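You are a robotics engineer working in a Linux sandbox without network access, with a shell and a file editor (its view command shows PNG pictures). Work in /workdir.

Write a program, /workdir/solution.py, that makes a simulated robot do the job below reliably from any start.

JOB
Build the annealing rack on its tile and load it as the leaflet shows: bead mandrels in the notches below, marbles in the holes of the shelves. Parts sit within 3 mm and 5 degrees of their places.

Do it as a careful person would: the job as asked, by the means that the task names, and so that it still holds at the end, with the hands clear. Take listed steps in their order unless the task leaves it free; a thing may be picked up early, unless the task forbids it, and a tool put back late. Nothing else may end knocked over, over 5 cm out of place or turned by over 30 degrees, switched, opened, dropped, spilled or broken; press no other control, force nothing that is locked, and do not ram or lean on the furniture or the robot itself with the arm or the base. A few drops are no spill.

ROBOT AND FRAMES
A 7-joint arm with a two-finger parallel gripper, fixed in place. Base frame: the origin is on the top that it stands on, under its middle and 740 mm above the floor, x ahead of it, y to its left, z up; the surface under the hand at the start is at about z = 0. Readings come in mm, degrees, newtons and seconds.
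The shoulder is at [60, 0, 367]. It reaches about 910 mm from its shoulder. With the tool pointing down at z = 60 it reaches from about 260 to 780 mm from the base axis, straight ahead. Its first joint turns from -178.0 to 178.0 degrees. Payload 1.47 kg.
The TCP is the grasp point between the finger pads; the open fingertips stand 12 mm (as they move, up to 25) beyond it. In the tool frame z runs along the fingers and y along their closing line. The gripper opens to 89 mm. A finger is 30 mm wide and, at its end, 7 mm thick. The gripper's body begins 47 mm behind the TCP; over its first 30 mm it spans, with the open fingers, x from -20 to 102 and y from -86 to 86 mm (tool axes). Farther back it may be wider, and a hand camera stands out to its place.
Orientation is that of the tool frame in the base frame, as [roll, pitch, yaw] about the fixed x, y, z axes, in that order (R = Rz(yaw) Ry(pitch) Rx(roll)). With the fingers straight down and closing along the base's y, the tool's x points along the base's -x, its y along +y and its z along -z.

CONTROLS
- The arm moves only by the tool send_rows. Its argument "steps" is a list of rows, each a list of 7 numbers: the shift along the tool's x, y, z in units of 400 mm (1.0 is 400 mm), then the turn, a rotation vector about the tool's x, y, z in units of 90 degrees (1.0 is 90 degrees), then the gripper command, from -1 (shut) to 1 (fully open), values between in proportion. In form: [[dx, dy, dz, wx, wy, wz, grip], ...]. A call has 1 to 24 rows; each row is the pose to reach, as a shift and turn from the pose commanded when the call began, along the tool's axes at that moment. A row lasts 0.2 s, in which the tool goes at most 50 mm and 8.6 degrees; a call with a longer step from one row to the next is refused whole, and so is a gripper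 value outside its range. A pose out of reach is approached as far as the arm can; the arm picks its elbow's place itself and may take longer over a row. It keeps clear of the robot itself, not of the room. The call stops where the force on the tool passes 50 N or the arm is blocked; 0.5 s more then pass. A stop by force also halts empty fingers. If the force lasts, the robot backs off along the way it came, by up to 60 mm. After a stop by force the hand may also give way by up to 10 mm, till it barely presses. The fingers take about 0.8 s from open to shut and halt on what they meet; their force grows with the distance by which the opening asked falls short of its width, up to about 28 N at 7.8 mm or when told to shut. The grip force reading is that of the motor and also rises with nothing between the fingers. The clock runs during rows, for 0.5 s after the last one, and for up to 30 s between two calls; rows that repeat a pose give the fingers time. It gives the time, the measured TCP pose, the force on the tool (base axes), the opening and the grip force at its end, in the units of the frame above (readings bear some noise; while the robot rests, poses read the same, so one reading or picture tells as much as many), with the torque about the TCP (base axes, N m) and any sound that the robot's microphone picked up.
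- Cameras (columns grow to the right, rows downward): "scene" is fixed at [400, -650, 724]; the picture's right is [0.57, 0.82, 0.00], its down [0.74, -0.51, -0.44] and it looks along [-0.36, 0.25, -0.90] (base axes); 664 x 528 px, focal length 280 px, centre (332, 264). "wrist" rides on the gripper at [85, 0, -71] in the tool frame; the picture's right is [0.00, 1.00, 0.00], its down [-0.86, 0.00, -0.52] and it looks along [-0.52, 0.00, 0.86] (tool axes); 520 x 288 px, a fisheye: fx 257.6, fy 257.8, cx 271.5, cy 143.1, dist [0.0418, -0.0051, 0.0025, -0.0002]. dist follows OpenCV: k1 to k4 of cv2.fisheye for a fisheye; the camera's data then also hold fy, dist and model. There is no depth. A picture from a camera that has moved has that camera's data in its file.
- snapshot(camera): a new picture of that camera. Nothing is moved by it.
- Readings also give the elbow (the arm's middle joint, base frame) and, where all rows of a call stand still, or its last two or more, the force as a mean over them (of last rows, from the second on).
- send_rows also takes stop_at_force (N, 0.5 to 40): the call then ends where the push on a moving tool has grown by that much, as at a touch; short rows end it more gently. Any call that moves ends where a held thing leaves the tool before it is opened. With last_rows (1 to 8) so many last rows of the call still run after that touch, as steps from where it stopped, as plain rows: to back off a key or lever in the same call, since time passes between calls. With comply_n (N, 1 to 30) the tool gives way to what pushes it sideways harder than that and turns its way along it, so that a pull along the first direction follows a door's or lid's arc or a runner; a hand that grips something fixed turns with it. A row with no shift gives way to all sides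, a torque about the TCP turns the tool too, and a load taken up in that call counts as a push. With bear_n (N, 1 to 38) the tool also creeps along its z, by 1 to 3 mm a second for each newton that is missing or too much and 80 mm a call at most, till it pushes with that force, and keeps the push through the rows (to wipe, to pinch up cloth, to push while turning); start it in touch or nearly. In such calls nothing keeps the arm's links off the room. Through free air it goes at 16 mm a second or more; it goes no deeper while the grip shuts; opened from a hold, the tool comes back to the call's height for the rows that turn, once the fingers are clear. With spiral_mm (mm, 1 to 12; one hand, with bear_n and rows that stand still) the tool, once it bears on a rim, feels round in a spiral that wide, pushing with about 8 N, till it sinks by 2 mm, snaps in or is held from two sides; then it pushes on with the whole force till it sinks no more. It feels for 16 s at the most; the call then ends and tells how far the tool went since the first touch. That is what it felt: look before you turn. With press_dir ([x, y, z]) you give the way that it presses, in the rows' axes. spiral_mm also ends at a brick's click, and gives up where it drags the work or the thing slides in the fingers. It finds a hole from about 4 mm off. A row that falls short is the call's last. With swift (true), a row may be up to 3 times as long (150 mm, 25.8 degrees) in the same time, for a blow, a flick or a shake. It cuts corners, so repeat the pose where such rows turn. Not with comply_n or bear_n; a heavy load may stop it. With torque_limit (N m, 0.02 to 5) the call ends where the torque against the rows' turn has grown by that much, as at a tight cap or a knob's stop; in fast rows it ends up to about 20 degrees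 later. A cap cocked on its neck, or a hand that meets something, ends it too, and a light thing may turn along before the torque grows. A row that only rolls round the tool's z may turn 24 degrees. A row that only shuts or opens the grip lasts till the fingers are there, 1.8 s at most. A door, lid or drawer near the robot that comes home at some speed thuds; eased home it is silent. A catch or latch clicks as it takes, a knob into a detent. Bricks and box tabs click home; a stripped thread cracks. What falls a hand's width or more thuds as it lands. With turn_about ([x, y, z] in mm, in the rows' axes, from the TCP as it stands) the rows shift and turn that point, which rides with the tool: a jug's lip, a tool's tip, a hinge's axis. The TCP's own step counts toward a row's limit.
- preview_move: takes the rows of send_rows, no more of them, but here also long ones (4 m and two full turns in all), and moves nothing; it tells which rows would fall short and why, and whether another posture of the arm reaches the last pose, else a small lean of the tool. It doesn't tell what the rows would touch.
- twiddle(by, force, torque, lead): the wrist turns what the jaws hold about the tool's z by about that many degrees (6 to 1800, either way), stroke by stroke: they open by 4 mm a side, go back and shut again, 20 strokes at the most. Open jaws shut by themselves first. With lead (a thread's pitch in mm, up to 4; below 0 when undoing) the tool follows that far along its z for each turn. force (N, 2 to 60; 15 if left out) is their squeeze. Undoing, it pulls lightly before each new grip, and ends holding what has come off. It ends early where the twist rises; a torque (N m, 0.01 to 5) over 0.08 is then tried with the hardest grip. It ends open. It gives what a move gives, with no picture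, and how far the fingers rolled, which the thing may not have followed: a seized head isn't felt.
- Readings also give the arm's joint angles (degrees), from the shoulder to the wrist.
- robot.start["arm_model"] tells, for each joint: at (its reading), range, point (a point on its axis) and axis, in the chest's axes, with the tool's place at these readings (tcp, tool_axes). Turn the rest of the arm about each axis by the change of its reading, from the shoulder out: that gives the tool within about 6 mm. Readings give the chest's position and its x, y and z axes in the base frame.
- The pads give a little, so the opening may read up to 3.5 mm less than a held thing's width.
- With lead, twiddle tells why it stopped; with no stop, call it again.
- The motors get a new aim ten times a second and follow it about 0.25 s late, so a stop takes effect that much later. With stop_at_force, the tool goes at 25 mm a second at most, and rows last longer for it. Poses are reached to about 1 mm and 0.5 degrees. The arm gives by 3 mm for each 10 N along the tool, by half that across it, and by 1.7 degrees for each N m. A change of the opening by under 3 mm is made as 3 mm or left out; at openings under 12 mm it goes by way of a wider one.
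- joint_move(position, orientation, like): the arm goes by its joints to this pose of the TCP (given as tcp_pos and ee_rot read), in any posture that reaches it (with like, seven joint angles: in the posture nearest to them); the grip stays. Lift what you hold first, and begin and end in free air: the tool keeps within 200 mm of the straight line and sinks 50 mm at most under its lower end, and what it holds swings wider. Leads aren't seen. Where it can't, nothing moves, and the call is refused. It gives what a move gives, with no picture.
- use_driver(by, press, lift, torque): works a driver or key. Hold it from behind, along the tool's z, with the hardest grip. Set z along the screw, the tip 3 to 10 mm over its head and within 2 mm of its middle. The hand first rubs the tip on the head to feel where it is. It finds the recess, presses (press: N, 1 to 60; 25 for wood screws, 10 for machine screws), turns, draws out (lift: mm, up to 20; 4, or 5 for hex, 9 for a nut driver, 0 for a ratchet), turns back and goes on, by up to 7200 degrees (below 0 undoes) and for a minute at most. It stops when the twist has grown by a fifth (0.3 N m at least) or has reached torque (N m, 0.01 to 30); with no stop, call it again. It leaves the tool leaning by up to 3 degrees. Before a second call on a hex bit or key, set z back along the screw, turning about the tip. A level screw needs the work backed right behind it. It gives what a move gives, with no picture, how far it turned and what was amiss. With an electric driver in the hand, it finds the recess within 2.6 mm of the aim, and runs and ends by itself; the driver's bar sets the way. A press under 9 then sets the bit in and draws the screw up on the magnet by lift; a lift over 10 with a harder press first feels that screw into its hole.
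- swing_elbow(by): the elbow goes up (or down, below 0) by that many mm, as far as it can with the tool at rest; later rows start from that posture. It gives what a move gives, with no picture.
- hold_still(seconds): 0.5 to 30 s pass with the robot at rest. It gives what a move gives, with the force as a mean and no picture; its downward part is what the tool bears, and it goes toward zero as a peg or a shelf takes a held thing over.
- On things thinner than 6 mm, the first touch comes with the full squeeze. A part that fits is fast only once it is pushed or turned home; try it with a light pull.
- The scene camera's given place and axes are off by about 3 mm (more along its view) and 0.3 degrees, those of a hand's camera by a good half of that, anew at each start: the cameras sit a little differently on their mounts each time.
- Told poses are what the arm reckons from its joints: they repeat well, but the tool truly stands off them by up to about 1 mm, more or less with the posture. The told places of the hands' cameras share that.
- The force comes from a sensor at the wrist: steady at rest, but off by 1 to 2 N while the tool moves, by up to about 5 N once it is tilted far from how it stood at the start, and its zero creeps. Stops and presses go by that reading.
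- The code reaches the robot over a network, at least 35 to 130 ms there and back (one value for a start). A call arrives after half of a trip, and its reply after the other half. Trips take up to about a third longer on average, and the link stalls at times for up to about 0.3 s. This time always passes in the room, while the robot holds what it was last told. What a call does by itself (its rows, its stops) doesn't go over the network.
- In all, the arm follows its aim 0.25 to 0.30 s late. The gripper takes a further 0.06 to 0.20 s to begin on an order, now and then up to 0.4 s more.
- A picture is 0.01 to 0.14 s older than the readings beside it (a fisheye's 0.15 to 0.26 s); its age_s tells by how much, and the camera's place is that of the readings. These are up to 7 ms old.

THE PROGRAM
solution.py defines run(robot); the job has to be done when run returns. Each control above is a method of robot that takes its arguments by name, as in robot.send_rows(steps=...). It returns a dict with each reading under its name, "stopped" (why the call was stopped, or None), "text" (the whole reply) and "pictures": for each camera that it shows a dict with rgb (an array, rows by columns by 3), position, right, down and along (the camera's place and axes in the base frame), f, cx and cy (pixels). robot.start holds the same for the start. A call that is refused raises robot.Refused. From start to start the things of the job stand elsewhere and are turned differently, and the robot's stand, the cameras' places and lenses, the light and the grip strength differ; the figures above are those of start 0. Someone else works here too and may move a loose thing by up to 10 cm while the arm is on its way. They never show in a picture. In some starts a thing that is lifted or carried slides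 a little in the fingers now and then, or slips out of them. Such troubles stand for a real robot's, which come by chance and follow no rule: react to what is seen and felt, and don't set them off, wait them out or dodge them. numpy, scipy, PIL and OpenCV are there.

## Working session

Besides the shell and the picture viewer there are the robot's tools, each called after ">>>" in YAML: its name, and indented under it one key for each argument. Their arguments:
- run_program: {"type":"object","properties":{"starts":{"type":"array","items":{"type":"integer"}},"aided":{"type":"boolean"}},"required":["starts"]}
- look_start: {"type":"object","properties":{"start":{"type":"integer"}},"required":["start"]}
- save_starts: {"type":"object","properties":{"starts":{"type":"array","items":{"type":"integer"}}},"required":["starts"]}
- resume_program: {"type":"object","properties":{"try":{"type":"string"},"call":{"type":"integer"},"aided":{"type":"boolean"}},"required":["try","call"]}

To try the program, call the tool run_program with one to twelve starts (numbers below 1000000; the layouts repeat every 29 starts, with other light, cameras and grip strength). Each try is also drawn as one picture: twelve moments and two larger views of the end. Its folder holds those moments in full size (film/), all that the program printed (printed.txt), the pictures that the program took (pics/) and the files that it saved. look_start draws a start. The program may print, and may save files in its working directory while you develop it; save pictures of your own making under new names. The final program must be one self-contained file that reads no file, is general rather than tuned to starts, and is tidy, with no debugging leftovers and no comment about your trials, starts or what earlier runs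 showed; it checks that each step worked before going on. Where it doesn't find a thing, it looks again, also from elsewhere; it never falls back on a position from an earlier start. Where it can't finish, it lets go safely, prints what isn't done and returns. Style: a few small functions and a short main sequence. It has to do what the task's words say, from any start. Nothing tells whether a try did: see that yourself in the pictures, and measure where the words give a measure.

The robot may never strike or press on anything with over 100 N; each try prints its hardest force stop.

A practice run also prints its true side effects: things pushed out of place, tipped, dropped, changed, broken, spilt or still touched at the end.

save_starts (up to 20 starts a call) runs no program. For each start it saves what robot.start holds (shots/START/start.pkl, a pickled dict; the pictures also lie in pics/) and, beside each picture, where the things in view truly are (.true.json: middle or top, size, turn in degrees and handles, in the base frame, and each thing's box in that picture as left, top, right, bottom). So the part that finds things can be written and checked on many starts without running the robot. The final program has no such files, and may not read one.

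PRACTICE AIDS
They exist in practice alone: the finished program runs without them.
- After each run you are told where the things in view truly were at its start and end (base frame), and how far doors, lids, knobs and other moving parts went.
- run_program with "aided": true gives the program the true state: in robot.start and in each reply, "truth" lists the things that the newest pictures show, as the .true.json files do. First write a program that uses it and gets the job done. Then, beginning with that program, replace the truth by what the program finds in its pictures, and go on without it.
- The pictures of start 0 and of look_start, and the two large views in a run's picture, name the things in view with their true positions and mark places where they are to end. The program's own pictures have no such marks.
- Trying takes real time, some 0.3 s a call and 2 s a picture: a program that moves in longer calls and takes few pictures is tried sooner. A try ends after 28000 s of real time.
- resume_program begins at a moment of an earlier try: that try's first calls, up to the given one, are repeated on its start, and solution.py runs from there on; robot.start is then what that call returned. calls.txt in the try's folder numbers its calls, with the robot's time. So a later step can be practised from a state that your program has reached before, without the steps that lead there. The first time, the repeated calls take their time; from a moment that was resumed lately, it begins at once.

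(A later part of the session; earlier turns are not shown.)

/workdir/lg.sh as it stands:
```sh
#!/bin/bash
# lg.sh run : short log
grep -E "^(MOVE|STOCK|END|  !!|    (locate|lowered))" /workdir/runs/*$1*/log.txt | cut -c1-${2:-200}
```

```bash
cd /workdir; cat src/e_bench.py src/f_plan.py
```

```text
# ---------------------------------------------------------------- what is where

SURE = 0.55                   # the score at which a thing needs no further search
LIKELY = 0.38                 # the least score of a thing that a search finds
SEEN = 0.3                    # the same for a look at a place where it is expected
AROUND = np.array([0 * X, 2.5 * X, -2.5 * X, 2.5 * Y, -2.5 * Y])
TOURS = (                     # the camera's place and heading for each picture
    [((x, -160, 300), -90) for x in (190, 0, -190)] + [((x, 80, 300), 90) for x in (-190, 0, 190)],
    [((x, y, 290), 0) for x, y in ((330, -170), (330, 20), (60, 30), (60, -170))]
    + [((x, y, 290), 180) for x, y in ((-60, -170), (-60, 30), (-330, 20), (-330, -170))])


@dataclass(eq=False)
class Part:
    kind: Kind
    pose: np.ndarray          # None while it is lost
    staged: bool = False      # whether the robot has set it down before

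    @property
    def body(self):
        return Body() if self.pose is None else self.kind.body.at(self.pose)

    @property
    def placed(self):
        return any(self.sits_at(goal) for goal in self.kind.goals)

    @property
    def loose(self):
        return self.pose is not None and not self.placed

    def sits_at(self, place):
        if self.pose is None or (np.abs(self.pose - place)[:3, 3] > (2.5, 2.5, 4)).any():
            return False
        return self.turned_as(place, 4.5)

    def turned_as(self, frame, tolerance):
        turns = inv(tidied(self.kind, self.pose)) @ frame @ self.kind.symmetries
        return np.trace(turns[:, :3, :3], axis1=1, axis2=2).max() > 1 + 2 * np.cos(np.radians(tolerance))


def tidied(kind, frame):
    """The same pose, with a round thing's meaningless roll set to a plain value."""
    axis = frame[:3, 2] * np.sign(frame[2, 2] + 1e-9)
    if kind is MARBLE:
        return pose(frame[:3, 3])
    if kind.symmetries is not ROUND:
        return frame
    heading = np.degrees(np.arctan2(axis[1], axis[0])) if axis[2] < 0.97 else 0
    return swung(pose(frame[:3, 3], Z * heading), Z, axis)


def settled(kind, frame, ground):
    """The pose, levelled and set on what bears it, if it is nearly so and there is room for that."""
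    rise = frame[2, :3]
    axis = np.abs(rise).argmax()
    level = swung(frame, frame[:3, axis], Z * np.sign(rise[axis]))
    if abs(rise[axis]) < np.cos(np.radians(8)):
        return frame
    for place in kind.homes + kind.goals:
        if Part(kind, frame).sits_at(place):
            return raised(level, place[2, 3] - level[2, 3])
    skin = apply(level, kind.body.skin(4))
    gap = ground.distance(skin[skin[:, 2] < skin[:, 2].min() + 1]).min()
    return raised(level, -gap) if abs(gap) < 6 and ground.distance(skin - gap * Z).min() > -2 else frame


def colour_seen(kind, frame, views, others):
    """The share of the thing's visible core that has its colour, and how many points are visible."""
    core = apply(frame, kind.core)
    colours = np.concatenate([view.colour_map(kind)[view.index(view.project(core))][view.sees(core, Body(), others)]
                              for view in views])
    return colours.sum() / (len(colours) + 0.5), len(colours)


def locate(kind, guess, views, others, slack=(4, 4, 4, 8, 8, 8), shifts=(0 * X,)):
    """The thing's pose near the guess, tried with each shift, and a score of how surely it is there."""
    about = pose(guess[:3, 3])
    fits = [fit(kind.outline, kind.body, pose(shift) @ guess, views, others, slack, about) for shift in shifts]
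    scored = [(frame, share * colour_seen(kind, frame, views, others)[0]) for frame, share in fits]
    return max(scored, key=lambda found: found[1] - 0.004 * np.linalg.norm((found[0] - guess)[:3, 3]))


def overlaps(kind, frame, body):
    return body.distance(apply(frame, np.vstack([0 * X, kind.core, kind.body.skin(8)]))).min() < -4


class Bench:
    """What the robot knows of the things on the table."""

    def __init__(self, arm):
        self.arm = arm
        self.parts = [Part(kind, home) for kind in PARTS for home in kind.homes]
        self.walls = union(LEAFLET.body.at(pose((x, 150, 6), X * 60)) for x in (-200, 200))
        self.failed = []          # poses of the hand in which a grip went wrong

    def world(self, *without):
        return FIXTURES + self.walls + union(part.body for part in self.parts if part not in without)

    def tour(self, stations):
        """Takes a picture from each station that the arm can get to."""
        shots = []
        for place, heading in stations:
            hand = hand_pose(place, heading, 25) @ pose((-85, 0, 71))
            if self.arm.posture([hand, raised(hand, max(0, 250 - hand[2, 3]))], self.world()) is not None:
                with contextlib.suppress(NoWay):
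                    self.arm.travel(hand, self.world())
                    shots.append(self.arm.shoot())
        return shots

    def views(self, shots, shade=0.0):
        views = [self.arm.view(shot, shade) for shot in shots]
        for view in views:
            view.mask(self.walls)
        return views

    def look_at(self, part, guess, slack):
        """The part's pose near the guess, from one picture in the shade of the hand, or None."""
        others = self.world(part)
        frame, score = locate(part.kind, guess, self.views([self.arm.shoot()], 0.35), others, slack, AROUND)
        return settled(part.kind, frame, others) if score > SEEN else None

    def get_bearings(self):
        """Finds the kit, the camera's true seat, the leaflet and then the parts."""
        arm, prior = self.arm, self.walls
        arm.move(raised(arm.hand, max(0, 400 - arm.hand[2, 3])))
        shots = [arm.shoot("scene"), arm.shoot()]
        for stations in TOURS:
            arm.kit = arm.kit @ kit_in([arm.view(shot) for shot in shots])
            self.walls = prior + ROBOT_STAND.at(inv(arm.kit))
            shots = shots[2:] + self.tour(stations)
            if self.calibrate(shots):
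                break
        else:
            raise Trouble("the kit was not found")
        leaflet, share = leaflet_in([arm.view(shot) for shot in shots])
        self.walls = (LEAFLET.body.at(leaflet) if share > 0.5 else prior) + ROBOT_STAND.at(inv(arm.kit))
        self.take_stock(self.views(shots))

    def calibrate(self, shots):
        """Sets the kit's pose, the camera's seat and the tile's colour; tells whether the kit fits."""
        arm = self.arm
        arm.kit = arm.kit @ kit_in([arm.view(shot) for shot in shots])
        views = [arm.view(shot) for shot in shots]
        told, parts = views[0].camera, union(part.body for part in self.parts)
        frame, share = fit(KIT_OUTLINE, FIXTURES, pose(), views, parts, (5, 5, 0.05, 0.02, 0.02, 1, 2, 2, 4, 0.3, 0.3, 0.3),
                           reaches=(9, 7, 6, 4, 2.5, 1.5, 1.5))
        if share < 0.55:
            return False
        arm.kit, arm.mount = arm.kit @ frame, inv(told) @ views[0].camera
        tile = apply(frame, grid(np.linspace(-70, 70, 8), (-20, 0, 20), [TILE_TOP]))
        samples = np.vstack([np.dstack([view.smooth, view.tones])[view.index(view.project(tile))]
                             [view.sees(tile, Body(), Body())] for view in views])
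        arm.white = np.median(samples[samples[:, 0] <= max(np.percentile(samples[:, 0], 25), 240), 3:], 0)
        return True

    def survey(self, doubted=None):
        """Looks the table over, closely at a doubted part, and from other sides if a part is not found."""
        close = [] if doubted is None else [((*doubted.pose[:2, 3], 250), heading) for heading in (-150, -30, 90)]
        shots = self.tour(close)
        for stations in TOURS:
            shots += self.tour(stations)
            self.take_stock(self.views(shots), doubted)
            if all(part.pose is not None for part in self.parts):
                break

    def built_in(self, part):
        """Whether the part is in its place under a shelf, which hides it and keeps it there."""
        shelves = union(other.body for other in self.parts if other.kind is SHELF and other.placed)
        return part.placed and part.pose[2, 3] < 70 and shelves.distance(part.pose[:3, 3] + 40 * Z) < 30

    def take_stock(self, views, doubted=None):
        """Checks each part where it was last seen, and searches for those that are not surely there."""
        hints = {kind: kind.homes + kind.goals for kind in PARTS}
        for part in self.parts:
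            if part.pose is not None and not self.built_in(part):
                hints[part.kind].append(part.pose)
                frame, score = locate(part.kind, part.pose, views, self.world(part))
                sure = part is not doubted and score > (SEEN if part.placed else SURE)
                part.pose = settled(part.kind, tidied(part.kind, frame), self.world(part)) if sure else None
        for kind in PARTS:
            lost = [part for part in self.parts if part.kind is kind and part.pose is None]
            for frame in self.search(kind, views, hints[kind]) if lost else []:
                if lost and not overlaps(kind, frame, union(part.body for part in self.parts)):
                    lost.pop().pose = frame

    def search(self, kind, views, hints):
        """All poses in which a thing of this kind shows, the surest first."""
        others = self.world()
        ground = FIXTURES + union(part.body for part in self.parts if part.placed)
        guesses = [tidied(kind, climb(kind, rough, views)[0]) for rough in candidates(kind, views, ground, self.walls)]
        if kind is REST:
            guesses += [guess @ turn(X, 180) for guess in guesses]
        found = []
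        for guess in guesses + hints:
            fitted, score = locate(kind, guess, views, others)
            frame = settled(kind, tidied(kind, fitted), others)
            score -= 0.03 * abs(frame[2, 3] - fitted[2, 3])
            if score > LIKELY and FIXTURES.distance(frame[:3, 3]) > 3:
                found.append((score, frame))
        return [frame for _, frame in sorted(found, key=lambda pair: -pair[0])]


# ---------------------------------------------------------------- planning

HOVER = 55                    # from here the hand looks at a part before taking it
STROKE = 28                   # how far a part is pushed when there is no room to grip it
FINGERTIPS = box((-15, 15), (-9, 9), (0, 25)).skin(5)
SNUG = 6                      # the least by which the jaws open wider than a part


@dataclass(eq=False)
class Move:
    """How a part gets from one pose to another."""
    part: Part
    grip: Grip
    source: np.ndarray
    target: np.ndarray
    cost: float
    held: np.ndarray = None   # the part's pose in the hand, once it is lifted


def backed(hand, distance):
    """The hand drawn back as nearly upward as it can go between its fingers."""
    across = hand[:3, 1]
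    return pose(unit(Z - across * across[2]) * distance) @ hand


def clearances(hand, gap, others):
    """How far the fingers, and the rest of the hand, keep from other things on their way in."""
    hands = np.array([backed(hand, distance) for distance in (0, 12, 30)])
    return [others.distance(spread(hands, points), far).min() for points, far in zip(hand_skin(gap), (10, 20))]


def hover_over(hand, others):
    """The nearest pose over the hand's in which the jaws have room to be open."""
    hovers = [backed(hand, HOVER + more) for more in (0, 20, 45, 75)]
    return next((hover for hover in hovers if min(clearances(hover, OPEN, others)) > 8), hovers[-1])


def crowding(hand, width, others):
    fingers, rest = clearances(hand, min(width + SNUG, OPEN), others)
    if fingers < 0.6 or rest < 4:
        return np.inf
    return 7 / (fingers + 0.5) - 0.6 + 30 / rest - 1.5


def opening_for(hand, width, others):
    """The widest fair opening for which the fingers have room."""
    narrow = clearances(hand, min(width + SNUG, OPEN), others)[0]
    for margin in (18, 14, 10):
        fingers, rest = clearances(hand, min(width + margin, OPEN), others)
        if fingers > min(narrow - 0.7, margin / 3) and rest > 4:
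            return width + margin
    return width + SNUG


def awkwardness(arm, hands):
    """The cost of leaning the hand, of tipping its jaws and of winding the wrist."""
    lean = np.degrees(np.arccos(np.clip(-hands[:, 2, 2], -1, 1)))
    outward = unit((hands[:, :3, 3] - inv(arm.kit)[:3, 3]) * (1, 1, 0))
    winding = 1 - (unit(hands[:, :3, 0] * (1, 1, 0)) * outward).sum(1)
    return np.where(lean > 66, np.inf, (lean / 18) ** 2 + 8 * hands[:, 2, 1] ** 2 + 0.3 * winding ** 2)


def strain(joints):
    """The cost of twisting the upper arm and the forearm, and of folding the elbow."""
    return (joints[2] / 25) ** 2 + (joints[4] / 60) ** 2 + (max(joints[3] - 150, 0) / 10) ** 2


def best_stance(bench, frames, grip, others, limit):
    """Of these poses of a part, the one that the hand holds most easily, and its cost if under the limit."""
    hands, best = frames @ grip.hand, None
    costs = awkwardness(bench.arm, hands)
    for failed in bench.failed:
        costs += 4 * (np.abs((hands - failed) * (40, 40, 40, 1)).max((1, 2)) < 8)
    for i in np.argsort(costs):
        if costs[i] > limit - 0.2:
            break
        cost = costs[i] + crowding(hands[i], grip.width, others)
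        joints = bench.arm.posture([backed(hands[i], d) for d in (0, 60, 130)], others) if cost < limit else None
        if joints is not None and (cost := cost + strain(joints)) < limit:
            best, limit = frames[i], cost
    return best, limit


def in_the_way(kind, frame, body):
    """Whether the body lies over a part in this pose."""
    return body.distance(spread(np.array([raised(frame, h) for h in (8, 20, 40)]), kind.body.skin(6))).min() < -0.5


def plan(bench, part, targets, steepest, ignored=None):
    """The easiest move of the part to one of the targets, or None."""
    kind, others = part.kind, bench.world(part, ignored)
    loose = union(other.body for other in bench.parts if other not in (part, ignored) and not other.placed)
    targets = [target for target in targets if not in_the_way(kind, target, loose)]
    if not targets or in_the_way(kind, part.pose, union(other.body for other in bench.parts if other not in (part, ignored))):
        return None
    sources = part.pose @ np.array(kind.symmetries)
    targets = np.array([target @ symmetry for target in targets for symmetry in kind.symmetries])
    best, limit = None, 40
    for grip in sorted(kind.grips, key=lambda grip: grip.cost):
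        usable = targets[(targets @ grip.hand)[:, 2, 2] < -np.cos(np.radians(steepest))]
        least = grip.cost + awkwardness(bench.arm, usable @ grip.hand).min(initial=np.inf)
        source, taking = best_stance(bench, sources, grip, others, limit - least) if least < limit else (None, 0)
        if source is not None:
            target, putting = best_stance(bench, usable, grip, others, limit - grip.cost - taking)
            if target is not None:
                limit = grip.cost + taking + putting
                best = Move(part, grip, source, target, limit)
    return best


def free_places(bench, part, stands):
    """Poses at a few roomy places on the mat or beside it, well within reach, for setting the part down."""
    skin, base = part.kind.body.skin(8), inv(bench.arm.kit)[:3, 3]
    floors = [apply(stand, skin)[:, 2].min() for stand in stands]
    frames = np.array([
        pose((x, y, MAT_TOP * (abs(x) < 310) - floor), Z * np.degrees(np.arctan2(y - base[1], x - base[0]))) @ stand
        for x, y in grid(np.arange(-440, 441, 20), np.arange(-170, 71, 20)) for stand, floor in zip(stands, floors)])
    points = spread(frames, skin)
    others = TILE + HOLDERS + bench.walls + union(other.body for other in bench.parts)
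    rim = np.abs(box((-310, 310), (-220, 100), (-99, 999)).distance(points, 99)).min(1)
    room = np.minimum(others.distance(points).min(1), rim * 0.7)
    ease = 1 - np.abs(np.linalg.norm(frames[:, :3, 3] - base, axis=1) - 450) / 400
    places = distinct(frames, np.where(room > 10, room * ease, 0), 5, 60)
    return [frame for frame in frames[room > 10] if any((frame[:2, 3] == place[:2, 3]).all() for place in places)]


def set_aside(bench, part, ignored=None):
    """A move that sets the part down on a free place, as handily turned as can be."""
    moves = []
    for stands in part.kind.stands:
        if move := plan(bench, part, free_places(bench, part, stands), 66, ignored):
            if move.cost < 20 or part.staged:
                return move
            moves.append(move)
    return min(moves, key=lambda move: move.cost, default=None)


def behind(part, way, side, heading, lean):
    """The pose of the shut hand just behind the part, for a push along `way`."""
    floor = apply(part.pose, part.kind.body.skin(12))[:, 2].min()
    spot = (part.pose[:3, 3] + np.cross(Z, way) * side) * (1, 1, 0) + Z * (floor + 5)
    hand = grip(pose(spot, Z * heading), 0, lean, corner_depth(lean, 0)).hand
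    backs = np.arange(130)
    tips = apply(hand, FINGERTIPS) - way * backs[:, None, None]
    return pose(-way * backs[part.body.distance(tips).min(1) < 3].max(initial=0)) @ hand


def push_paths(part, way):
    """Paths on which the shut hand comes down behind the part, pushes it along `way` and leaves it again."""
    for side, heading, lean in itertools.product((0, 22, -22, 33, -33), range(0, 360, 15), (0, 20, -20, 40, -40)):
        start = behind(part, way, side, heading, lean)
        end = pose(way * (STROKE + 3)) @ behind(part, way, side, heading, lean / 2)
        before, after = start @ pose(-Z * 70), end @ pose(-Z * 70)
        yield np.array([raised(before, 70), before, start, end, after, raised(after, 70)])


def push_cost(bench, path, others):
    hands = np.concatenate([np.linspace(first, last, 3) for first, last in zip(path, path[1:])])
    fingers, rest = (others.distance(spread(hands, points), 20).min() for points in hand_skin(0))
    joints = bench.arm.posture(path, others) if fingers > 2 and rest > 5 else None
    return np.inf if joints is None else 10 / fingers + 30 / rest + strain(joints)


def plan_push(bench, part):
    """The path of a push after which the part can be gripped, or None."""
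    kind, others, ways = part.kind, bench.world(part), []
    for way in np.array(spins(Z, 30))[:, :3, 0]:
        target = pose(way * STROKE) @ part.pose
        if others.distance(apply(target, kind.body.skin(6))).min() > -8:
            costs = [grip.cost + best_stance(bench, target @ kind.symmetries, grip, others, 25)[1] for grip in kind.grips]
            ways += [(min(costs), way)] if min(costs) < 25 else []
    for _, way in sorted(ways, key=lambda pair: pair[0]):
        paths = [(push_cost(bench, path, others), path) for path in push_paths(part, way)]
        cost, path = min(paths, key=lambda pair: pair[0], default=(np.inf, None))
        if cost < 20:
            return path
    return None


def next_move(bench, kind, goal):
    """The move that fills the goal, else one that makes this possible, or None."""
    loose = [part for part in bench.parts if part.loose]
    spares = [part for part in loose if part.kind is kind]
    if not spares:
        raise Trouble(f"no {kind.name} is in sight")
    moves = [move for part in spares if (move := plan(bench, part, [goal], 32))]
    if moves:
        return min(moves, key=lambda move: move.cost)
    for part in spares:
        nearness = {other: min(other.body.distance([part.pose[:3, 3], goal[:3, 3]], 150)) for other in loose}
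        for other in sorted(loose, key=nearness.get)[:5]:
            if other is not part and plan(bench, part, [goal], 32, other) and (move := set_aside(bench, other)):
                return move
        if move := set_aside(bench, part):
            return move
    for part, other in itertools.product(spares, loose):
        if other is not part and other.body.distance(part.pose[:3, 3], 150) < 110:
            if set_aside(bench, part, other) and (move := set_aside(bench, other)):
                return move
    return None
```

```bash
cd /workdir; cat src/g_job.py src/z_dev.py; grep '!!' a.txt; cat mk.sh
```

```text
# ---------------------------------------------------------------- the job

SLIDES = np.arange(0, 16, 1.5)
MOST_MOVES, MOST_SETBACKS = 70, 16


def take(bench, move):
    """Looks at the part from close by, grips it and lifts it."""
    arm, part, grip = bench.arm, move.part, move.grip
    others, hand = bench.world(part), move.source @ grip.hand
    arm.travel(hover_over(hand, others), bench.world(), onward=[hand])
    frame = bench.look_at(part, move.source, (4, 4, 1, 3, 3, 6))
    if frame is None:
        raise Trouble(f"the {part.kind.name} is not where it was")
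    move.source = part.pose = frame
    hand = move.source @ grip.hand
    arm.jaws(opening_for(hand, grip.width, others))
    if arm.move(backed(hand, 40), 10, stop_at_force=6):
        arm.move(hand, 3, stop_at_force=5)
    offset = (inv(arm.hand) @ hand)[:3, 3]
    if np.linalg.norm(offset) > 2.5:
        raise Trouble(f"the fingers met something at the {part.kind.name}")
    arm.jaws(0)
    check_hold(arm, move)
    move.held = pose(offset * (1, 0, 1)) @ inv(grip.hand)
    arm.move(raised(hand, 25), 8, stop_at_force=20)
    check_hold(arm, move)


def check_hold(arm, move):
    if not -5 < arm.gap - move.grip.width < 3:
        raise Trouble(f"the {move.part.kind.name} is not well in the fingers")


def in_hand(kind, hand, held, views, others):
    """The pose of a held part, which may have slid down, and the share of its outline that shows there."""
    fits = [fit(kind.outline, kind.body, raised(hand @ held, -slide), views, others,
                (0.2, 0.2, 0.7, 0.5, 1.5, 0.5), hand @ pose(Z * 15), (4, 2.5, 1.5)) for slide in SLIDES]
    return max(fits, key=lambda found: found[1] - 0.008 * np.linalg.norm((found[0] - hand @ held)[:3, 3]))


def sight(bench, move):
    """Measures the part in the hand and the tile in one picture; gives the hand's pose for the target."""
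    arm, kind = bench.arm, move.part.kind
    views = bench.views([arm.shoot()])
    check_hold(arm, move)
    frame, _ = in_hand(kind, arm.hand, move.held, views, bench.world(move.part))
    move.held = inv(arm.hand) @ frame
    parts = union(part.body for part in bench.parts if part is not move.part) + kind.body.at(frame)
    tile, share = fit(TILE_OUTLINE, TILE, pose(), views, parts, (1, 1, 0.7, 0.05, 0.05, 0.3), reaches=(4, 2.5, 1.5))
    on_rack = TILE.distance(move.target[:3, 3], 99) < 80 and share > 0.6
    return (tile if on_rack else pose()) @ move.target @ inv(move.held)


def lower(arm, hand, start):
    """Lowers the hand till its load bears, giving way to pushes from the side; tells how high it stayed."""
    arm.move(raised(hand, start), 4, stop_at_force=4)
    weight = arm.force
    arm.move(raised(hand, -4), 1.5, stop_at_force=3)
    for _ in range(20):
        push, height = arm.force - weight, arm.hand[2, 3] - hand[2, 3]
        if push[2] > (4 if height < 2 else 9) or height < -7 or arm.gap < 3:
            break
        arm.move(pose((*np.clip(push[:2] * 0.4, -0.8, 0.8), -1.2)) @ inv(arm.kit) @ arm.aim)
    return arm.hand[2, 3] - hand[2, 3]


def put(bench, move):
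    """Carries the part over its target, lines it up by sight, lowers it home and lets go."""
    arm, part, kind = bench.arm, move.part, move.part.kind
    others, above, hand = bench.world(part), kind.sink + 18, move.target @ inv(move.held)
    arm.travel(raised(hand, above), others, kind.body.at(move.held), [hand])
    for aside in AROUND * 0.7:
        hand = pose(aside) @ sight(bench, move)
        height = lower(arm, hand, kind.sink + 5)
        check_hold(arm, move)
        if height < 3.5:
            break
        arm.move(raised(hand, above), 8)
    else:
        raise Trouble(f"the {kind.name} does not go in")
    part.pose, part.staged = move.target, True
    let_go(bench, move)
    frame = bench.look_at(part, move.target, (3, 3, 1, 3, 3, 3))
    if frame is None:
        raise Trouble(f"the {kind.name} did not stay where it was put")
    part.pose = frame


def let_go(bench, move):
    """Opens as far as there is room, draws back and opens fully."""
    arm, hand, others = bench.arm, inv(bench.arm.kit) @ bench.arm.aim, bench.world(move.part)
    if arm.opening == 0:
        arm.jaws(opening_for(hand, max(arm.gap, move.grip.width), others))
    move.held = None
    arm.move(hover_over(hand, others), 10, stop_at_force=15)
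    arm.jaws(OPEN)


def nudge(bench, kind):
    """Pushes a part that no grip can get at a little way, with the shut fingers, and looks where it went."""
    arm = bench.arm
    for part in bench.parts:
        if part.kind is kind and part.loose and (path := plan_push(bench, part)) is not None:
            arm.travel(path[0], bench.world(), onward=path[:0:-1])
            arm.jaws(0)
            if arm.move(path[1], 8, stop_at_force=4) and arm.move(path[2], 3, stop_at_force=4):
                arm.move(path[3], 1.5, stop_at_force=4)
            back = arm.hand @ pose(-Z * 70)
            for hand in (back, raised(back, 70)):
                arm.move(hand, 10, stop_at_force=15)
            arm.jaws(OPEN)
            bench.survey(part)
            return
    raise Trouble(f"no {kind.name} can be taken")


def take_back(bench, move):
    """Sets a part that is still in the fingers down where it came from, or else where it is."""
    arm, kind, hand = bench.arm, move.part.kind, move.source @ inv(move.held)
    if np.linalg.norm((arm.hand - hand)[:2, 3]) > 10:
        arm.move(raised(arm.hand, 25), 8, stop_at_force=15)
        try:
            arm.travel(raised(hand, 35), bench.world(move.part), kind.body.at(move.held), [hand])
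        except Trouble:
            hand = raised(arm.hand, -apply(arm.hand @ move.held, kind.body.skin(8))[:, 2].min())
    lower(arm, hand, 25)


def carry_out(bench, move):
    """Makes the move; if it goes wrong, the hand ends empty and clear."""
    try:
        take(bench, move)
        put(bench, move)
    except Trouble:
        bench.failed += [frame @ move.grip.hand for frame in (move.source, move.target)]
        if move.held is not None and bench.arm.gap > 3:
            take_back(bench, move)
        let_go(bench, move)
        raise


def open_goals(bench):
    """The places in the rack that are still empty, in the leaflet's order."""
    return [(kind, goal) for kind in PARTS for goal in kind.goals
            if not any(part.kind is kind and part.sits_at(goal) for part in bench.parts)]


def build(bench):
    """Fills the rack; looks it all over after each setback, before the shelves go on and at the end."""
    setbacks, move, stale = 0, None, False
    for _ in range(MOST_MOVES):
        try:
            if stale or len(open_goals(bench)) in (0, len(SHELF.goals + MARBLE.goals)):
                doubted, move = move and move.part, None
                bench.survey(doubted)
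            if not open_goals(bench) or setbacks >= MOST_SETBACKS:
                return
            kind, goal = open_goals(bench)[0]
            if move := next_move(bench, kind, goal):
                carry_out(bench, move)
            else:
                nudge(bench, kind)
            move, stale = None, False
        except Trouble as trouble:
            print("Setback:", trouble)
            setbacks, stale = setbacks + (1 if move else 4), True


def run(robot):
    bench = Bench(Arm(robot))
    try:
        bench.get_bearings()
    except Trouble as trouble:
        print("Nothing is built:", trouble)
        return
    build(bench)
    missing = [kind.name for kind, _ in open_goals(bench)]
    print("Not in place: " + ", ".join(missing) if missing else "The rack is built and loaded.")


# ---- dev hooks
import pickle, time as _time
_LOG = open("log.txt", "w"); _SHOTS = []; _T0 = _time.process_time()
def L(*a): print(*a, file=_LOG, flush=True)
def _f(v, n=1): return "(" + ",".join(f"{x:.{n}f}" for x in v) + ")"
def _p(T): return _f(T[:3, 3]) + _f(turn_of(T))
def _h(T): return _f(T[:3, 3]) + "hd%.0f ln%.0f" % (np.degrees(np.arctan2(T[1, 0], T[0, 0])), np.degrees(np.arcsin(T[2, 0])))
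def _wrap(owner, name, after):
    old = owner[name] if isinstance(owner, dict) else getattr(owner, name)
    def new(*a, **k):
        try: r = old(*a, **k)
        except Trouble as e:
            L("  !!", name, e); raise
        after(r, *a, **k); return r
    if isinstance(owner, dict): owner[name] = new
    else: setattr(owner, name, new)
def _mv(r, arm, target, *a, **k):
    E = arm.hand[:3, 3] - target[:3, 3]
    L("    t%.0f move" % arm.reading["t"], _h(target), "err", _f(E), _f(turn_of(arm.hand @ inv(target))), "F", _f(inv(arm.kit)[:3, :3] @ arm.reading["force"]), "gap", arm.gap, (arm.reading["stopped"] or "").replace("stopped in row ", "STOP").replace(": the force on the tool changed by as much as was asked; the commanded pose now lies on the row's line, as far along as the tool got", ""), {x: y for x, y in k.items() if x != "stop_at_force"} or "")
_wrap(Arm, "move", _mv)
_wrap(Arm, "travel", lambda r, arm, t, *a, **k: L("    t%.0f travel" % arm.reading["t"], _h(t), "via z%.0f" % (inv(arm.kit) @ arm.aim)[2, 3], np.round(arm.reading["joint angles"]).astype(int).tolist()))
_wrap(Arm, "jaws", lambda r, arm, o: L("    jaws %.0f" % o, arm.gap, arm.reading["finger_force"], "F", _f(inv(arm.kit)[:3, :3] @ arm.reading["force"])))
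def _sh(r, arm, *a):
    _SHOTS.append(dict(shot=r, kit=arm.kit, mount=arm.mount, white=arm.white, fits=[], t=arm.reading["t"])); L("    shot", len(_SHOTS) - 1)
_wrap(Arm, "shoot", _sh)
def _loc(r, kind, guess, views, *a, **k):
    if len(views) == 1:
        L("    locate", kind.name, _f(r[0][:3, 3]), "d", _f((r[0] - guess)[:3, 3]), _f(turn_of(r[0] @ inv(guess))), "score %.2f" % r[1], "shot", len(_SHOTS) - 1); _SHOTS[-1]["fits"].append((kind.name, r[0], guess))
_wrap(globals(), "locate", _loc)
def _inh(r, kind, hand, held, views, others):
    guess = hand @ held
    L("    locate-held", kind.name, _f(r[0][:3, 3]), "d", _f((r[0] - guess)[:3, 3]), _f(turn_of(r[0] @ inv(guess))), "score %.2f" % r[1], "shot", len(_SHOTS) - 1)
    _SHOTS[-1]["fits"].append((kind.name, r[0], guess)); _SHOTS[-1]["held"] = (kind.name, hand, held, others.solids)
_wrap(globals(), "in_hand", _inh)
def _fit(r, outline, own, guess, views, *a, **k):
    if outline is TILE_OUTLINE or outline is KIT_OUTLINE:
        L("    tile", _p(r[0]), "%.2f" % r[1]); _SHOTS[-1]["fits"].append(("tile", r[0], guess))
_wrap(globals(), "fit", _fit)
def _nm(m, *a): L("MOVE none") if m is None else L("MOVE", m.part.kind.name, _f(m.source[:3, 3], 0), "->", _f(m.target[:3, 3], 0), "w", m.grip.width, "cost %.1f" % m.cost, _h(m.source @ m.grip.hand), _h(m.target @ m.grip.hand), "cpu %.0f" % (_time.process_time() - _T0))
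_wrap(globals(), "next_move", _nm)
_wrap(Bench, "take_stock", lambda r, b, v, *a: L("STOCK", *[p.kind.name[:2] + ("?" if p.pose is None else "*" if p.placed else _f(p.pose[:3, 3], 0) + ("t%.0f" % angle_between(p.pose[:3, 2], Z) if p.kind in (REST, POST) else "")) for p in b.parts]))
_wrap(globals(), "lower", lambda r, arm, *a: L("    lowered %.1f" % r, "F", _f(arm.force)))
for _n in ("take", "put", "next_move", "nudge"): _wrap(globals(), _n, lambda *a, **k: None)

class _Count:
    def __init__(self, robot, n=0): self._r, self.n, self.start, self.Refused = robot, n, robot.start, robot.Refused
    def __getattr__(self, name):
        def call(**k):
            self.n += 1; r = getattr(self._r, name)(**k); self.last = r
            if "spiral_mm" in k or "bear_n" in k or "comply_n" in k: L("      text:", r["text"][:400].replace("\n", " | "))
            return r
        return call
def _save(bench):
    arm = bench.arm
    state = dict(arm={k: v for k, v in vars(arm).items() if k not in ("robot", "reading", "kinematics")}, kin=vars(arm.kinematics),
                 bench={k: v for k, v in vars(bench).items() if k not in ("arm", "parts", "walls")}, walls=bench.walls.solids,
                 parts=[{k: v for k, v in vars(p).items() if k != "kind"} for p in bench.parts], n=arm.robot.n,
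                 reading={k: v for k, v in arm.reading.items() if k != "pictures"})
    pickle.dump(state, open("ck_%d.pkl" % arm.robot.n, "wb")); L("CK", arm.robot.n)
def _load(robot, path):
    state = pickle.load(open(path, "rb"))
    arm = Arm.__new__(Arm); vars(arm).update(state["arm"]); arm.robot, arm.reading = robot, state["reading"]; robot.n = state["n"]
    arm.kinematics = Kinematics.__new__(Kinematics); vars(arm.kinematics).update(state["kin"])
    bench = Bench(arm); vars(bench).update(state["bench"]); bench.walls = Body(state["walls"])
    for p, q in zip(bench.parts, state["parts"]): vars(p).update(q)
    return bench
_next = next_move
def next_move(bench, *a):
    _save(bench); return _next(bench, *a)
def _truth(arm, *names):
    r = arm.robot.snapshot(camera="scene")
    for t in r.get("truth", []):
        if any(n in t["name"] for n in names): L("      truth", t["name"], _f(apply(inv(arm.kit), t["centre"])), t["yaw"], t["tilt"])
_run = run
def run(robot):
    robot = _Count(robot)
    try:
        if robot.start["t"] > 0.5:
            bench = _load(robot, open("/workdir/resume.txt").read().strip())
            (globals().get("experiment") or build)(bench)
        elif "experiment" in globals():
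            bench = Bench(Arm(robot)); bench.get_bearings(); experiment(bench)
        else:
            _run(robot)
    finally:
        L("END cpu %.0f" % (_time.process_time() - _T0)); pickle.dump(_SHOTS, open("shots.pkl", "wb"))
  !! none
#!/bin/bash
# mk.sh [final | exp_file]
cd /workdir; cat src/[a-g]_*.py > solution.py
[ "$1" = final ] || cat src/z_dev.py $1 >> solution.py; python -m py_compile solution.py; wc -l solution.py
```

```bash
cd /workdir; sed -n 178,190p src/b_kit.py; ls runs | tail -8; ./lg.sh 018_start28 170 | grep -v "locate " | awk '{print}' | head -120
```

```text
    [pose((s * 166, y, 37)) for s in SIDES for y in (-105, -165)],
    [pose((s * 36, y, 105.3)) for y in (40, -40) for s in SIDES], 2)

LEAFLET = Kind(
    "leaflet",
    box((-211, 211), (-8, 298), (-150, 0)),
    rims(oblong(210, 148.5, 0, 148.5), [0], 10),
    np.vstack([grid(np.linspace(-204, 204, 15), [4], [0]), grid((-206, 206), (20, 50, 80), [0])]),
    ((-0.4, 1), (-0.04, 0.06), (-0.02, 0.1), (0.02, 0.11)),
    [turn(Z, yaw) @ turn(X, 60) for yaw in range(-30, 31, 2)])

PARTS = (REST, MANDREL, POST, SHELF, MARBLE)

017_start5
017_start6
018_start0
018_start14
018_start16
018_start19
018_start20
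018_start28
STOCK re(-217,-20,35)t90 re(217,-20,35)t90 ma(-70,-130,33) ma(-71,-180,33) ma(70,-130,33) ma(70,-180,33) po(144,-53,50)t0 po(57,-216,50)t0 po(-148,89,50)t0 po(195,92,50)t
MOVE rest (-217,-20,35) -> (0,40,37) w 12 cost 0.7 (-216.9,-19.8,59.3)hd-90 ln0 (-0.0,40.0,61.3)hd180 ln-0 cpu 37
  !! take the rest is not well in the fingers
STOCK re(-217,-21,36)t85 re(217,-20,35)t90 ma(-70,-130,33) ma(-70,-180,33) ma(70,-130,33) ma(70,-180,33) po(144,-53,50)t0 po(57,-216,50)t0 po(-147,89,50)t0 po(195,92,50)t
MOVE rest (-217,-21,36) -> (0,40,37) w 12 cost 2.3 (-215.6,-56.8,59.9)hd-90 ln-0 (-36.0,40.0,61.3)hd180 ln-0 cpu 79
    locate-held rest (0.2,40.0,67.4) d (0.1,0.3,1.1) (-0.0,-0.6,0.4) score 0.39 shot 18
    lowered 0.1 F (1.4,1.0,5.9)
MOVE rest (217,-20,35) -> (0,-40,37) w 12 cost 3.0 (216.8,-24.9,62.3)hd-90 ln-15 (-4.9,-40.0,64.3)hd180 ln-15 cpu 80
    locate-held rest (0.3,-40.4,63.3) d (-0.0,0.1,-2.8) (-0.0,-0.2,0.3) score 0.41 shot 21
    lowered -0.6 F (-0.5,0.9,3.9)
MOVE mandrel (-70,-130,33) -> (-54,0,46) w 20 cost 0.4 (-69.9,-129.9,49.8)hd180 ln0 (-54.0,-0.0,62.8)hd-90 ln-0 cpu 81
    locate-held mandrel (-53.7,-0.0,75.7) d (-0.1,-0.0,-0.0) (-0.9,0.0,0.3) score 0.40 shot 24
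    lowered -0.1 F (3.4,1.2,7.6)
MOVE mandrel (-70,-180,33) -> (-18,0,46) w 20 cost 1.2 (-70.2,-179.8,49.8)hd180 ln-0 (-18.0,-0.0,62.8)hd-90 ln-0 cpu 82
    locate-held mandrel (-18.4,0.4,75.5) d (-0.2,0.0,-0.4) (0.0,0.0,-0.4) score 0.43 shot 27
    lowered -0.2 F (2.7,1.0,5.1)
MOVE mandrel (70,-130,33) -> (18,0,46) w 20 cost 1.6 (69.8,-130.0,49.8)hd180 ln-0 (18.0,-0.0,62.8)hd-90 ln-0 cpu 84
    locate-held mandrel (17.8,0.0,76.0) d (-0.1,0.0,0.4) (-0.1,0.0,-0.4) score 0.39 shot 30
    lowered 0.0 F (2.4,0.9,5.4)
MOVE mandrel (70,-180,33) -> (54,0,46) w 20 cost 10.8 (69.8,-171.6,47.5)hd180 ln-0 (54.0,-0.0,62.8)hd-90 ln-0 cpu 84
    locate-held mandrel (53.9,0.3,76.0) d (-0.1,0.0,0.2) (-0.1,0.0,-0.5) score 0.40 shot 33
    lowered -0.3 F (2.3,0.1,7.5)
MOVE post (-147,89,50) -> (-91,40,56) w 22 cost 0.1 (-147.5,89.4,76.3)hd-165 ln-0 (-91.0,40.0,82.3)hd180 ln0 cpu 87
    locate-held post (-90.7,39.7,83.5) d (0.1,0.0,-0.1) (0.1,-0.3,0.0) score 0.31 shot 36
    lowered 0.0 F (2.8,0.2,4.7)
MOVE post (57,-216,50) -> (91,40,56) w 22 cost 0.4 (57.1,-215.7,76.3)hd-120 ln0 (91.0,40.0,82.3)hd180 ln0 cpu 90
    locate-held post (91.3,40.0,83.9) d (0.1,0.0,0.4) (0.1,-0.2,-0.0) score 0.27 shot 39
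    lowered -0.3 F (2.0,0.7,6.1)
MOVE post (144,-53,50) -> (-91,-40,56) w 22 cost 0.3 (143.7,-53.0,76.3)hd-135 ln0 (-91.0,-40.0,82.3)hd180 ln0 cpu 93
    locate-held post (-90.8,-39.7,84.2) d (0.1,0.0,0.3) (-0.1,-0.3,0.0) score 0.31 shot 42
    lowered -1.2 F (2.2,0.5,6.6)
MOVE post (195,92,50) -> (91,-40,56) w 22 cost 3.2 (191.4,89.8,75.8)hd-150 ln-15 (87.3,-40.0,81.8)hd180 ln-15 cpu 95
    locate-held post (91.1,-40.4,84.4) d (0.1,0.0,0.2) (0.1,-0.8,0.0) score 0.23 shot 45
    lowered -0.7 F (1.6,0.8,5.8)
STOCK re* re* ma* ma* ma* ma* po* po* po* po* sh(-278,-40,32) sh(278,-40,32) ma(-166,-104,37) ma(-166,-165,37) ma(166,-105,37) ma(166,-165,37)
MOVE shelf (-278,-40,32) -> (0,40,88) w 50 cost 0.6 (-277.8,-39.7,41.9)hd-90 ln0 (-0.0,40.0,97.9)hd180 ln0 cpu 100
    locate-held shelf (0.4,40.1,116.1) d (-0.0,0.2,0.2) (-0.1,-0.6,0.3) score 0.47 shot 54
    lowered 1.0 F (0.8,0.2,4.0)
MOVE shelf (278,-40,32) -> (0,-40,88) w 50 cost 3.0 (277.8,-43.7,45.0)hd-90 ln-15 (-3.5,-40.0,101.0)hd180 ln-15 cpu 101
    locate-held shelf (-0.1,-39.6,116.6) d (-0.1,0.3,0.4) (0.1,-0.4,0.4) score 0.53 shot 57
    lowered -0.0 F (1.7,-0.2,4.9)
MOVE marble (166,-105,37) -> (-36,40,105) w 28 cost 1.8 (165.9,-104.8,54.0)hd-90 ln0 (-36.0,40.0,122.3)hd-150 ln0 cpu 102
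    locate-held marble (-35.7,39.7,125.1) d (-0.0,-0.0,-0.3) (-0.1,0.1,0.0) score 0.33 shot 60
    lowered 0.1 F (2.2,1.0,5.9)
MOVE marble (-37,43,108) -> (-36,40,105) w 28 cost 1.6 (-36.9,42.9,124.7)hd-150 ln-0 (-36.0,40.0,122.3)hd-150 ln0 cpu 103
    locate-held marble (-36.1,39.7,110.3) d (-0.1,0.0,-15.3) (-0.0,0.3,0.0) score 0.37 shot 63
    lowered -7.4 F (0.7,0.3,-0.4)
MOVE marble (-37,43,108) -> (-36,40,105) w 28 cost 1.6 (-36.8,43.3,124.7)hd-150 ln-0 (-36.0,40.0,122.3)hd-150 ln0 cpu 104
    locate-held marble (-36.0,40.2,110.3) d (0.0,0.1,-15.0) (0.1,-0.1,0.0) score 0.37 shot 66
    lowered -8.1 F (0.4,-0.1,-0.2)
MOVE marble (-37,43,108) -> (-36,40,105) w 28 cost 1.6 (-36.8,43.4,124.7)hd-150 ln-0 (-36.0,40.0,122.3)hd-150 ln0 cpu 104
    locate-held marble (-36.0,39.9,125.6) d (-0.0,0.0,-0.2) (-0.0,0.0,0.0) score 0.41 shot 69
    lowered 1.6 F (2.4,0.6,4.7)
MOVE marble (-37,43,108) -> (-36,40,105) w 28 cost 1.6 (-36.7,43.3,124.7)hd-150 ln-0 (-36.0,40.0,122.3)hd-150 ln0 cpu 105
    locate-held marble (-36.5,39.9,125.6) d (-0.0,-0.0,-0.3) (-0.0,0.1,-0.0) score 0.35 shot 72
    lowered 1.4 F (2.4,0.7,4.6)
MOVE marble (-37,43,108) -> (-36,40,105) w 28 cost 1.6 (-36.8,43.3,124.7)hd-150 ln-0 (-36.0,40.0,122.3)hd-150 ln0 cpu 106
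    locate-held marble (-35.6,40.3,126.3) d (0.1,0.0,0.8) (0.2,-0.3,-0.0) score 0.32 shot 75
    lowered 0.2 F (1.7,0.6,4.8)
MOVE marble (-37,43,108) -> (-36,40,105) w 28 cost 1.6 (-36.6,43.0,124.7)hd-150 ln-0 (-36.0,40.0,122.3)hd-150 ln0 cpu 107
    locate-held marble (-35.5,39.4,126.3) d (0.0,-0.0,0.3) (0.0,-0.1,-0.0) score 0.23 shot 78
    lowered -0.5 F (2.5,0.8,4.6)
MOVE marble (-37,43,108) -> (-36,40,105) w 28 cost 1.6 (-36.9,43.0,124.7)hd-150 ln-0 (-36.0,40.0,122.3)hd-150 ln0 cpu 107
    locate-held marble (-36.8,39.9,111.9) d (-0.1,0.0,-13.7) (0.0,0.2,0.0) score 0.30 shot 81
    lowered -7.2 F (0.6,0.0,-0.7)
MOVE marble (-37,43,108) -> (-36,40,105) w 28 cost 1.6 (-37.0,43.0,124.7)hd-150 ln-0 (-36.0,40.0,122.3)hd-150 ln0 cpu 108
    locate-held marble (-35.6,40.0,125.6) d (0.0,0.0,0.3) (0.0,-0.1,0.0) score 0.28 shot 84
    lowered -0.3 F (2.6,0.8,4.7)
MOVE marble (-37,43,108) -> (-36,40,105) w 28 cost 1.6 (-37.2,42.9,124.7)hd-150 ln-0 (-36.0,40.0,122.3)hd-150 ln0 cpu 108
    locate-held marble (-36.4,40.0,126.1) d (0.0,0.0,0.3) (0.1,-0.1,0.0) score 0.43 shot 87
    lowered 1.9 F (1.2,0.9,5.0)
MOVE marble (-37,43,108) -> (-36,40,105) w 28 cost 1.6 (-36.6,42.6,124.7)hd-150 ln-0 (-36.0,40.0,122.3)hd-150 ln0 cpu 109
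    locate-held marble (-35.9,39.6,125.5) d (0.0,-0.0,0.2) (0.0,-0.1,-0.0) score 0.23 shot 90
    lowered -0.2 F (0.3,0.4,4.4)
MOVE marble (-37,43,108) -> (-36,40,105) w 28 cost 1.6 (-36.9,42.8,124.7)hd-150 ln-0 (-36.0,40.0,122.3)hd-150 ln0 cpu 110
    locate-held marble (-36.3,40.3,126.7) d (0.1,0.1,1.1) (0.2,-0.3,-0.0) score 0.36 shot 93
    lowered 0.4 F (1.5,0.1,4.2)
MOVE marble (-36,43,108) -> (-36,40,105) w 28 cost 1.6 (-35.8,43.0,124.7)hd-150 ln0 (-36.0,40.0,122.3)hd-150 ln0 cpu 111
    locate-held marble (-36.2,39.7,126.0) d (0.0,0.0,0.3) (0.0,-0.1,0.0) score 0.30 shot 96
    lowered -0.2 F (2.8,1.1,7.0)
MOVE marble (-37,43,108) -> (-36,40,105) w 28 cost 1.6 (-37.1,42.8,124.7)hd-150 ln-0 (-36.0,40.0,122.3)hd-150 ln0 cpu 111
    locate-held marble (-36.6,40.5,110.6) d (-0.1,-0.0,-15.2) (-0.1,0.3,0.0) score 0.34 shot 99
    lowered -7.4 F (0.8,0.1,-0.3)
MOVE marble (-36,43,108) -> (-36,40,105) w 28 cost 1.6 (-36.3,43.3,124.7)hd-150 ln-0 (-36.0,40.0,122.3)hd-150 ln0 cpu 112
    locate-held marble (-36.0,39.6,125.9) d (0.0,0.0,0.4) (0.1,-0.1,-0.0) score 0.30 shot 102
    lowered -0.5 F (1.4,0.8,5.4)
MOVE marble (-37,43,108) -> (-36,40,105) w 28 cost 1.6 (-37.3,42.6,124.7)hd-150 ln0 (-36.0,40.0,122.3)hd-150 ln0 cpu 113
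    locate-held marble (-36.4,40.3,125.3) d (0.0,0.0,0.0) (0.0,-0.0,0.0) score 0.39 shot 105
    lowered 1.7 F (1.6,0.4,5.4)
MOVE marble (166,-165,37) -> (36,40,105) w 28 cost 1.8 (166.2,-165.3,54.0)hd-90 ln0 (36.0,40.0,122.3)hd-150 ln0 cpu 114
    locate-held marble (36.0,40.1,125.8) d (-0.0,0.0,0.2) (0.0,-0.0,0.0) score 0.43 shot 108
    lowered -0.4 F (2.6,1.2,5.7)
MOVE marble (-166,-104,37) -> (-36,-40,105) w 28 cost 1.8 (-166.1,-104.4,54.0)hd-90 ln0 (-36.0,-40.0,122.3)hd-150 ln0 cpu 114
    locate-held marble (-36.4,-40.0,125.3) d (-0.0,-0.0,-0.4) (-0.1,0.1,-0.0) score 0.43 shot 111
    lowered 0.2 F (1.2,-0.1,4.0)
MOVE marble (-166,-165,37) -> (36,-40,105) w 28 cost 1.8 (-166.5,-164.7,54.0)hd-90 ln0 (36.0,-40.0,122.3)hd-135 ln0 cpu 115
    locate-held marble (35.8,-40.1,124.4) d (-0.0,0.1,-1.1) (0.2,-0.1,0.0) score 0.46 shot 114
    lowered -1.1 F (1.5,0.4,3.9)
STOCK re* re* ma* ma* ma* ma* po* po* po* po* sh* sh* ma* ma* ma* ma*
END cpu 117
```

```bash
cd /workdir; grep -nE "locate marble" runs/018_start28/log.txt | head -12 | cut -c1-160; cat sv.py; cat runs/018_start28/printed.txt | tail -30 | cut -c1-250; ls runs/018_start28
```

```text
429:    locate marble (165.4,-103.7,37.0) d (-0.6,1.0,-0.0) (0.0,-0.0,0.6) score 0.63 shot 59
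451:    locate marble (-36.9,42.9,105.0) d (-0.9,2.9,-0.3) (-0.0,0.1,-0.1) score 0.52 shot 61
456:    locate marble (-38.1,42.3,107.3) d (-1.2,-0.6,-0.4) (0.3,0.1,-2.1) score 0.46 shot 62
478:    locate marble (-36.8,43.3,104.9) d (-0.8,3.3,-0.4) (-0.3,-0.0,0.3) score 0.57 shot 64
483:    locate marble (-38.1,42.3,107.5) d (-1.4,-0.9,-0.3) (0.1,-0.1,-0.6) score 0.42 shot 65
506:    locate marble (-36.8,43.4,104.8) d (-0.8,3.4,-0.5) (-0.1,0.1,-0.1) score 0.54 shot 67
511:    locate marble (-37.9,43.1,107.3) d (-1.2,-0.3,-0.4) (0.2,0.1,-1.0) score 0.43 shot 68
532:    locate marble (-36.7,43.3,104.8) d (-0.7,3.3,-0.5) (-0.1,0.1,-0.0) score 0.58 shot 70
537:    locate marble (-37.9,42.7,107.2) d (-1.1,-0.6,-0.5) (-0.1,-0.0,1.3) score 0.43 shot 71
558:    locate marble (-36.8,43.3,104.8) d (-0.8,3.3,-0.5) (-0.2,0.0,0.0) score 0.52 shot 73
563:    locate marble (-37.7,42.4,107.2) d (-1.0,-0.9,-0.5) (0.0,-0.2,-0.4) score 0.45 shot 74
584:    locate marble (-36.6,43.0,104.9) d (-0.6,3.0,-0.4) (-0.1,0.0,-0.1) score 0.51 shot 76
# sv.py run shot... : pictures with the fits drawn
exec(open('ds.py').read())
import glob
from pl import sheet
def shots_of(run): return pickle.load(open(glob.glob(f'runs/*{run}*')[-1]+'/shots.pkl','rb'))
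def view_of(e):
    p,h,g=e['shot']; K=inv(e['kit']); return View(p,K@camera_pose(p)@e['mount'],sum(hand_body(g),Body()).at(K@h),e['white'])
KN={k.name:k for k in PARTS}
if __name__=='__main__':
    S=shots_of(sys.argv[1]); ims=[]; sc=2 if len(sys.argv)<=4 else 1.5 if len(sys.argv)<=8 else 1
    for i in sys.argv[2:]:
        e=S[int(i)]; v=view_of(e)
        im=draw(v,[(TILE_OUTLINE if n=='tile' else KN[n].outline,f,(0,255,255) if n=='tile' else (255,0,0)) for n,f,g in e['fits']],sc); cv2.putText(im,i,(5,20),0,.6,(255,255,0),2); ims.append(im)
    sheet(ims,1045 if sc==2 else 1580,'v/a.png')
Setback: the rest is not well in the fingers
The rack is built and loaded.
calls.txt
ck_119.pkl
ck_146.pkl
ck_170.pkl
ck_194.pkl
ck_219.pkl
ck_23.pkl
ck_241.pkl
ck_269.pkl
ck_298.pkl
ck_344.pkl
ck_367.pkl
ck_390.pkl
ck_414.pkl
ck_437.pkl
ck_461.pkl
ck_483.pkl
ck_505.pkl
ck_527.pkl
ck_549.pkl
ck_572.pkl
ck_58.pkl
ck_594.pkl
ck_616.pkl
ck_638.pkl
ck_660.pkl
ck_683.pkl
ck_706.pkl
ck_729.pkl
ck_751.pkl
ck_773.pkl
ck_795.pkl
ck_88.pkl
film
film.png
log.txt
pics
printed.txt
shots.pkl
solution.py
```

```bash
cd /workdir; export OMP_NUM_THREADS=1 OPENBLAS_NUM_THREADS=1; python sv.py 018_start28 60 61 62 63 107 109; sed -n 430,452p runs/018_start28/log.txt | cut -c1-200
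```

```text
    jaws 46 46.0 0.0 F (0.7,-0.1,-0.1)
    t629 move (165.4,-103.7,94.0)hd-89 ln0 err (-0.2,0.4,0.0) (-0.0,-0.1,-0.1) F (0.9,-0.1,-0.3) gap 46.0  
    t632 move (165.4,-103.7,54.0)hd-89 ln0 err (-0.4,-0.1,0.7) (-0.1,-0.1,-0.1) F (0.6,0.2,-0.1) gap 46.0  
    jaws 0 27.6 23.6 F (1.3,0.2,0.1)
    t635 move (165.4,-103.7,79.0)hd-89 ln0 err (-0.0,0.5,0.5) (-0.0,-0.1,-0.1) F (0.4,0.1,-0.5) gap 27.6  
    t637 move (165.3,-103.3,169.5)hd-89 ln0 err (0.2,0.4,0.6) (-0.0,0.1,-0.0) F (0.5,-0.2,-0.3) gap 27.6  
    t640 move (-36.1,39.9,143.0)hd-150 ln0 err (0.3,-0.2,-0.3) (0.1,-0.2,0.1) F (0.7,0.1,-0.2) gap 27.6  
    t640 travel (-36.1,39.9,143.0)hd-150 ln0 via z143 [-70, 14, -3, 133, 1, 32, -13]
    shot 60
    locate-held marble (-35.7,39.7,125.1) d (-0.0,-0.0,-0.3) (-0.1,0.1,0.0) score 0.33 shot 60
    tile (-0.5,-0.0,-0.0)(0.0,-0.0,0.1) 0.69
    t642 move (-36.6,39.9,130.2)hd-150 ln-0 err (-0.3,0.3,0.6) (-0.0,0.0,0.1) F (0.5,0.1,-0.2) gap 27.6  
    t645 move (-36.6,39.9,119.2)hd-150 ln-0 err (0.0,0.2,4.1) (0.0,-0.1,0.1) F (0.9,0.2,0.2) gap 27.6 STOP8 
    t645 move (-36.5,39.9,122.1)hd-150 ln-0 err (-0.2,0.1,1.2) (-0.0,0.0,0.1) F (1.8,0.4,2.3) gap 27.6  
    t646 move (-35.9,40.1,120.9)hd-150 ln-0 err (-0.6,-0.1,2.4) (-0.1,0.1,0.0) F (1.0,0.4,3.8) gap 27.6  
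    t647 move (-35.7,40.2,119.7)hd-150 ln-0 err (-1.0,-0.6,3.6) (-0.1,0.1,0.0) F (2.2,1.0,5.9) gap 27.6  
    lowered 0.1 F (2.2,1.0,5.9)
    jaws 46 46.0 0.0 F (0.8,0.2,-0.1)
    t651 move (-35.7,40.2,174.7)hd-150 ln-0 err (-0.2,-0.6,0.1) (-0.0,0.0,0.0) F (0.7,0.1,0.0) gap 46.0  
    jaws 89 88.8 0.0 F (0.6,0.2,-0.1)
    shot 61
    locate marble (-36.9,42.9,105.0) d (-0.9,2.9,-0.3) (-0.0,0.1,-0.1) score 0.52 shot 61
CK 414
```

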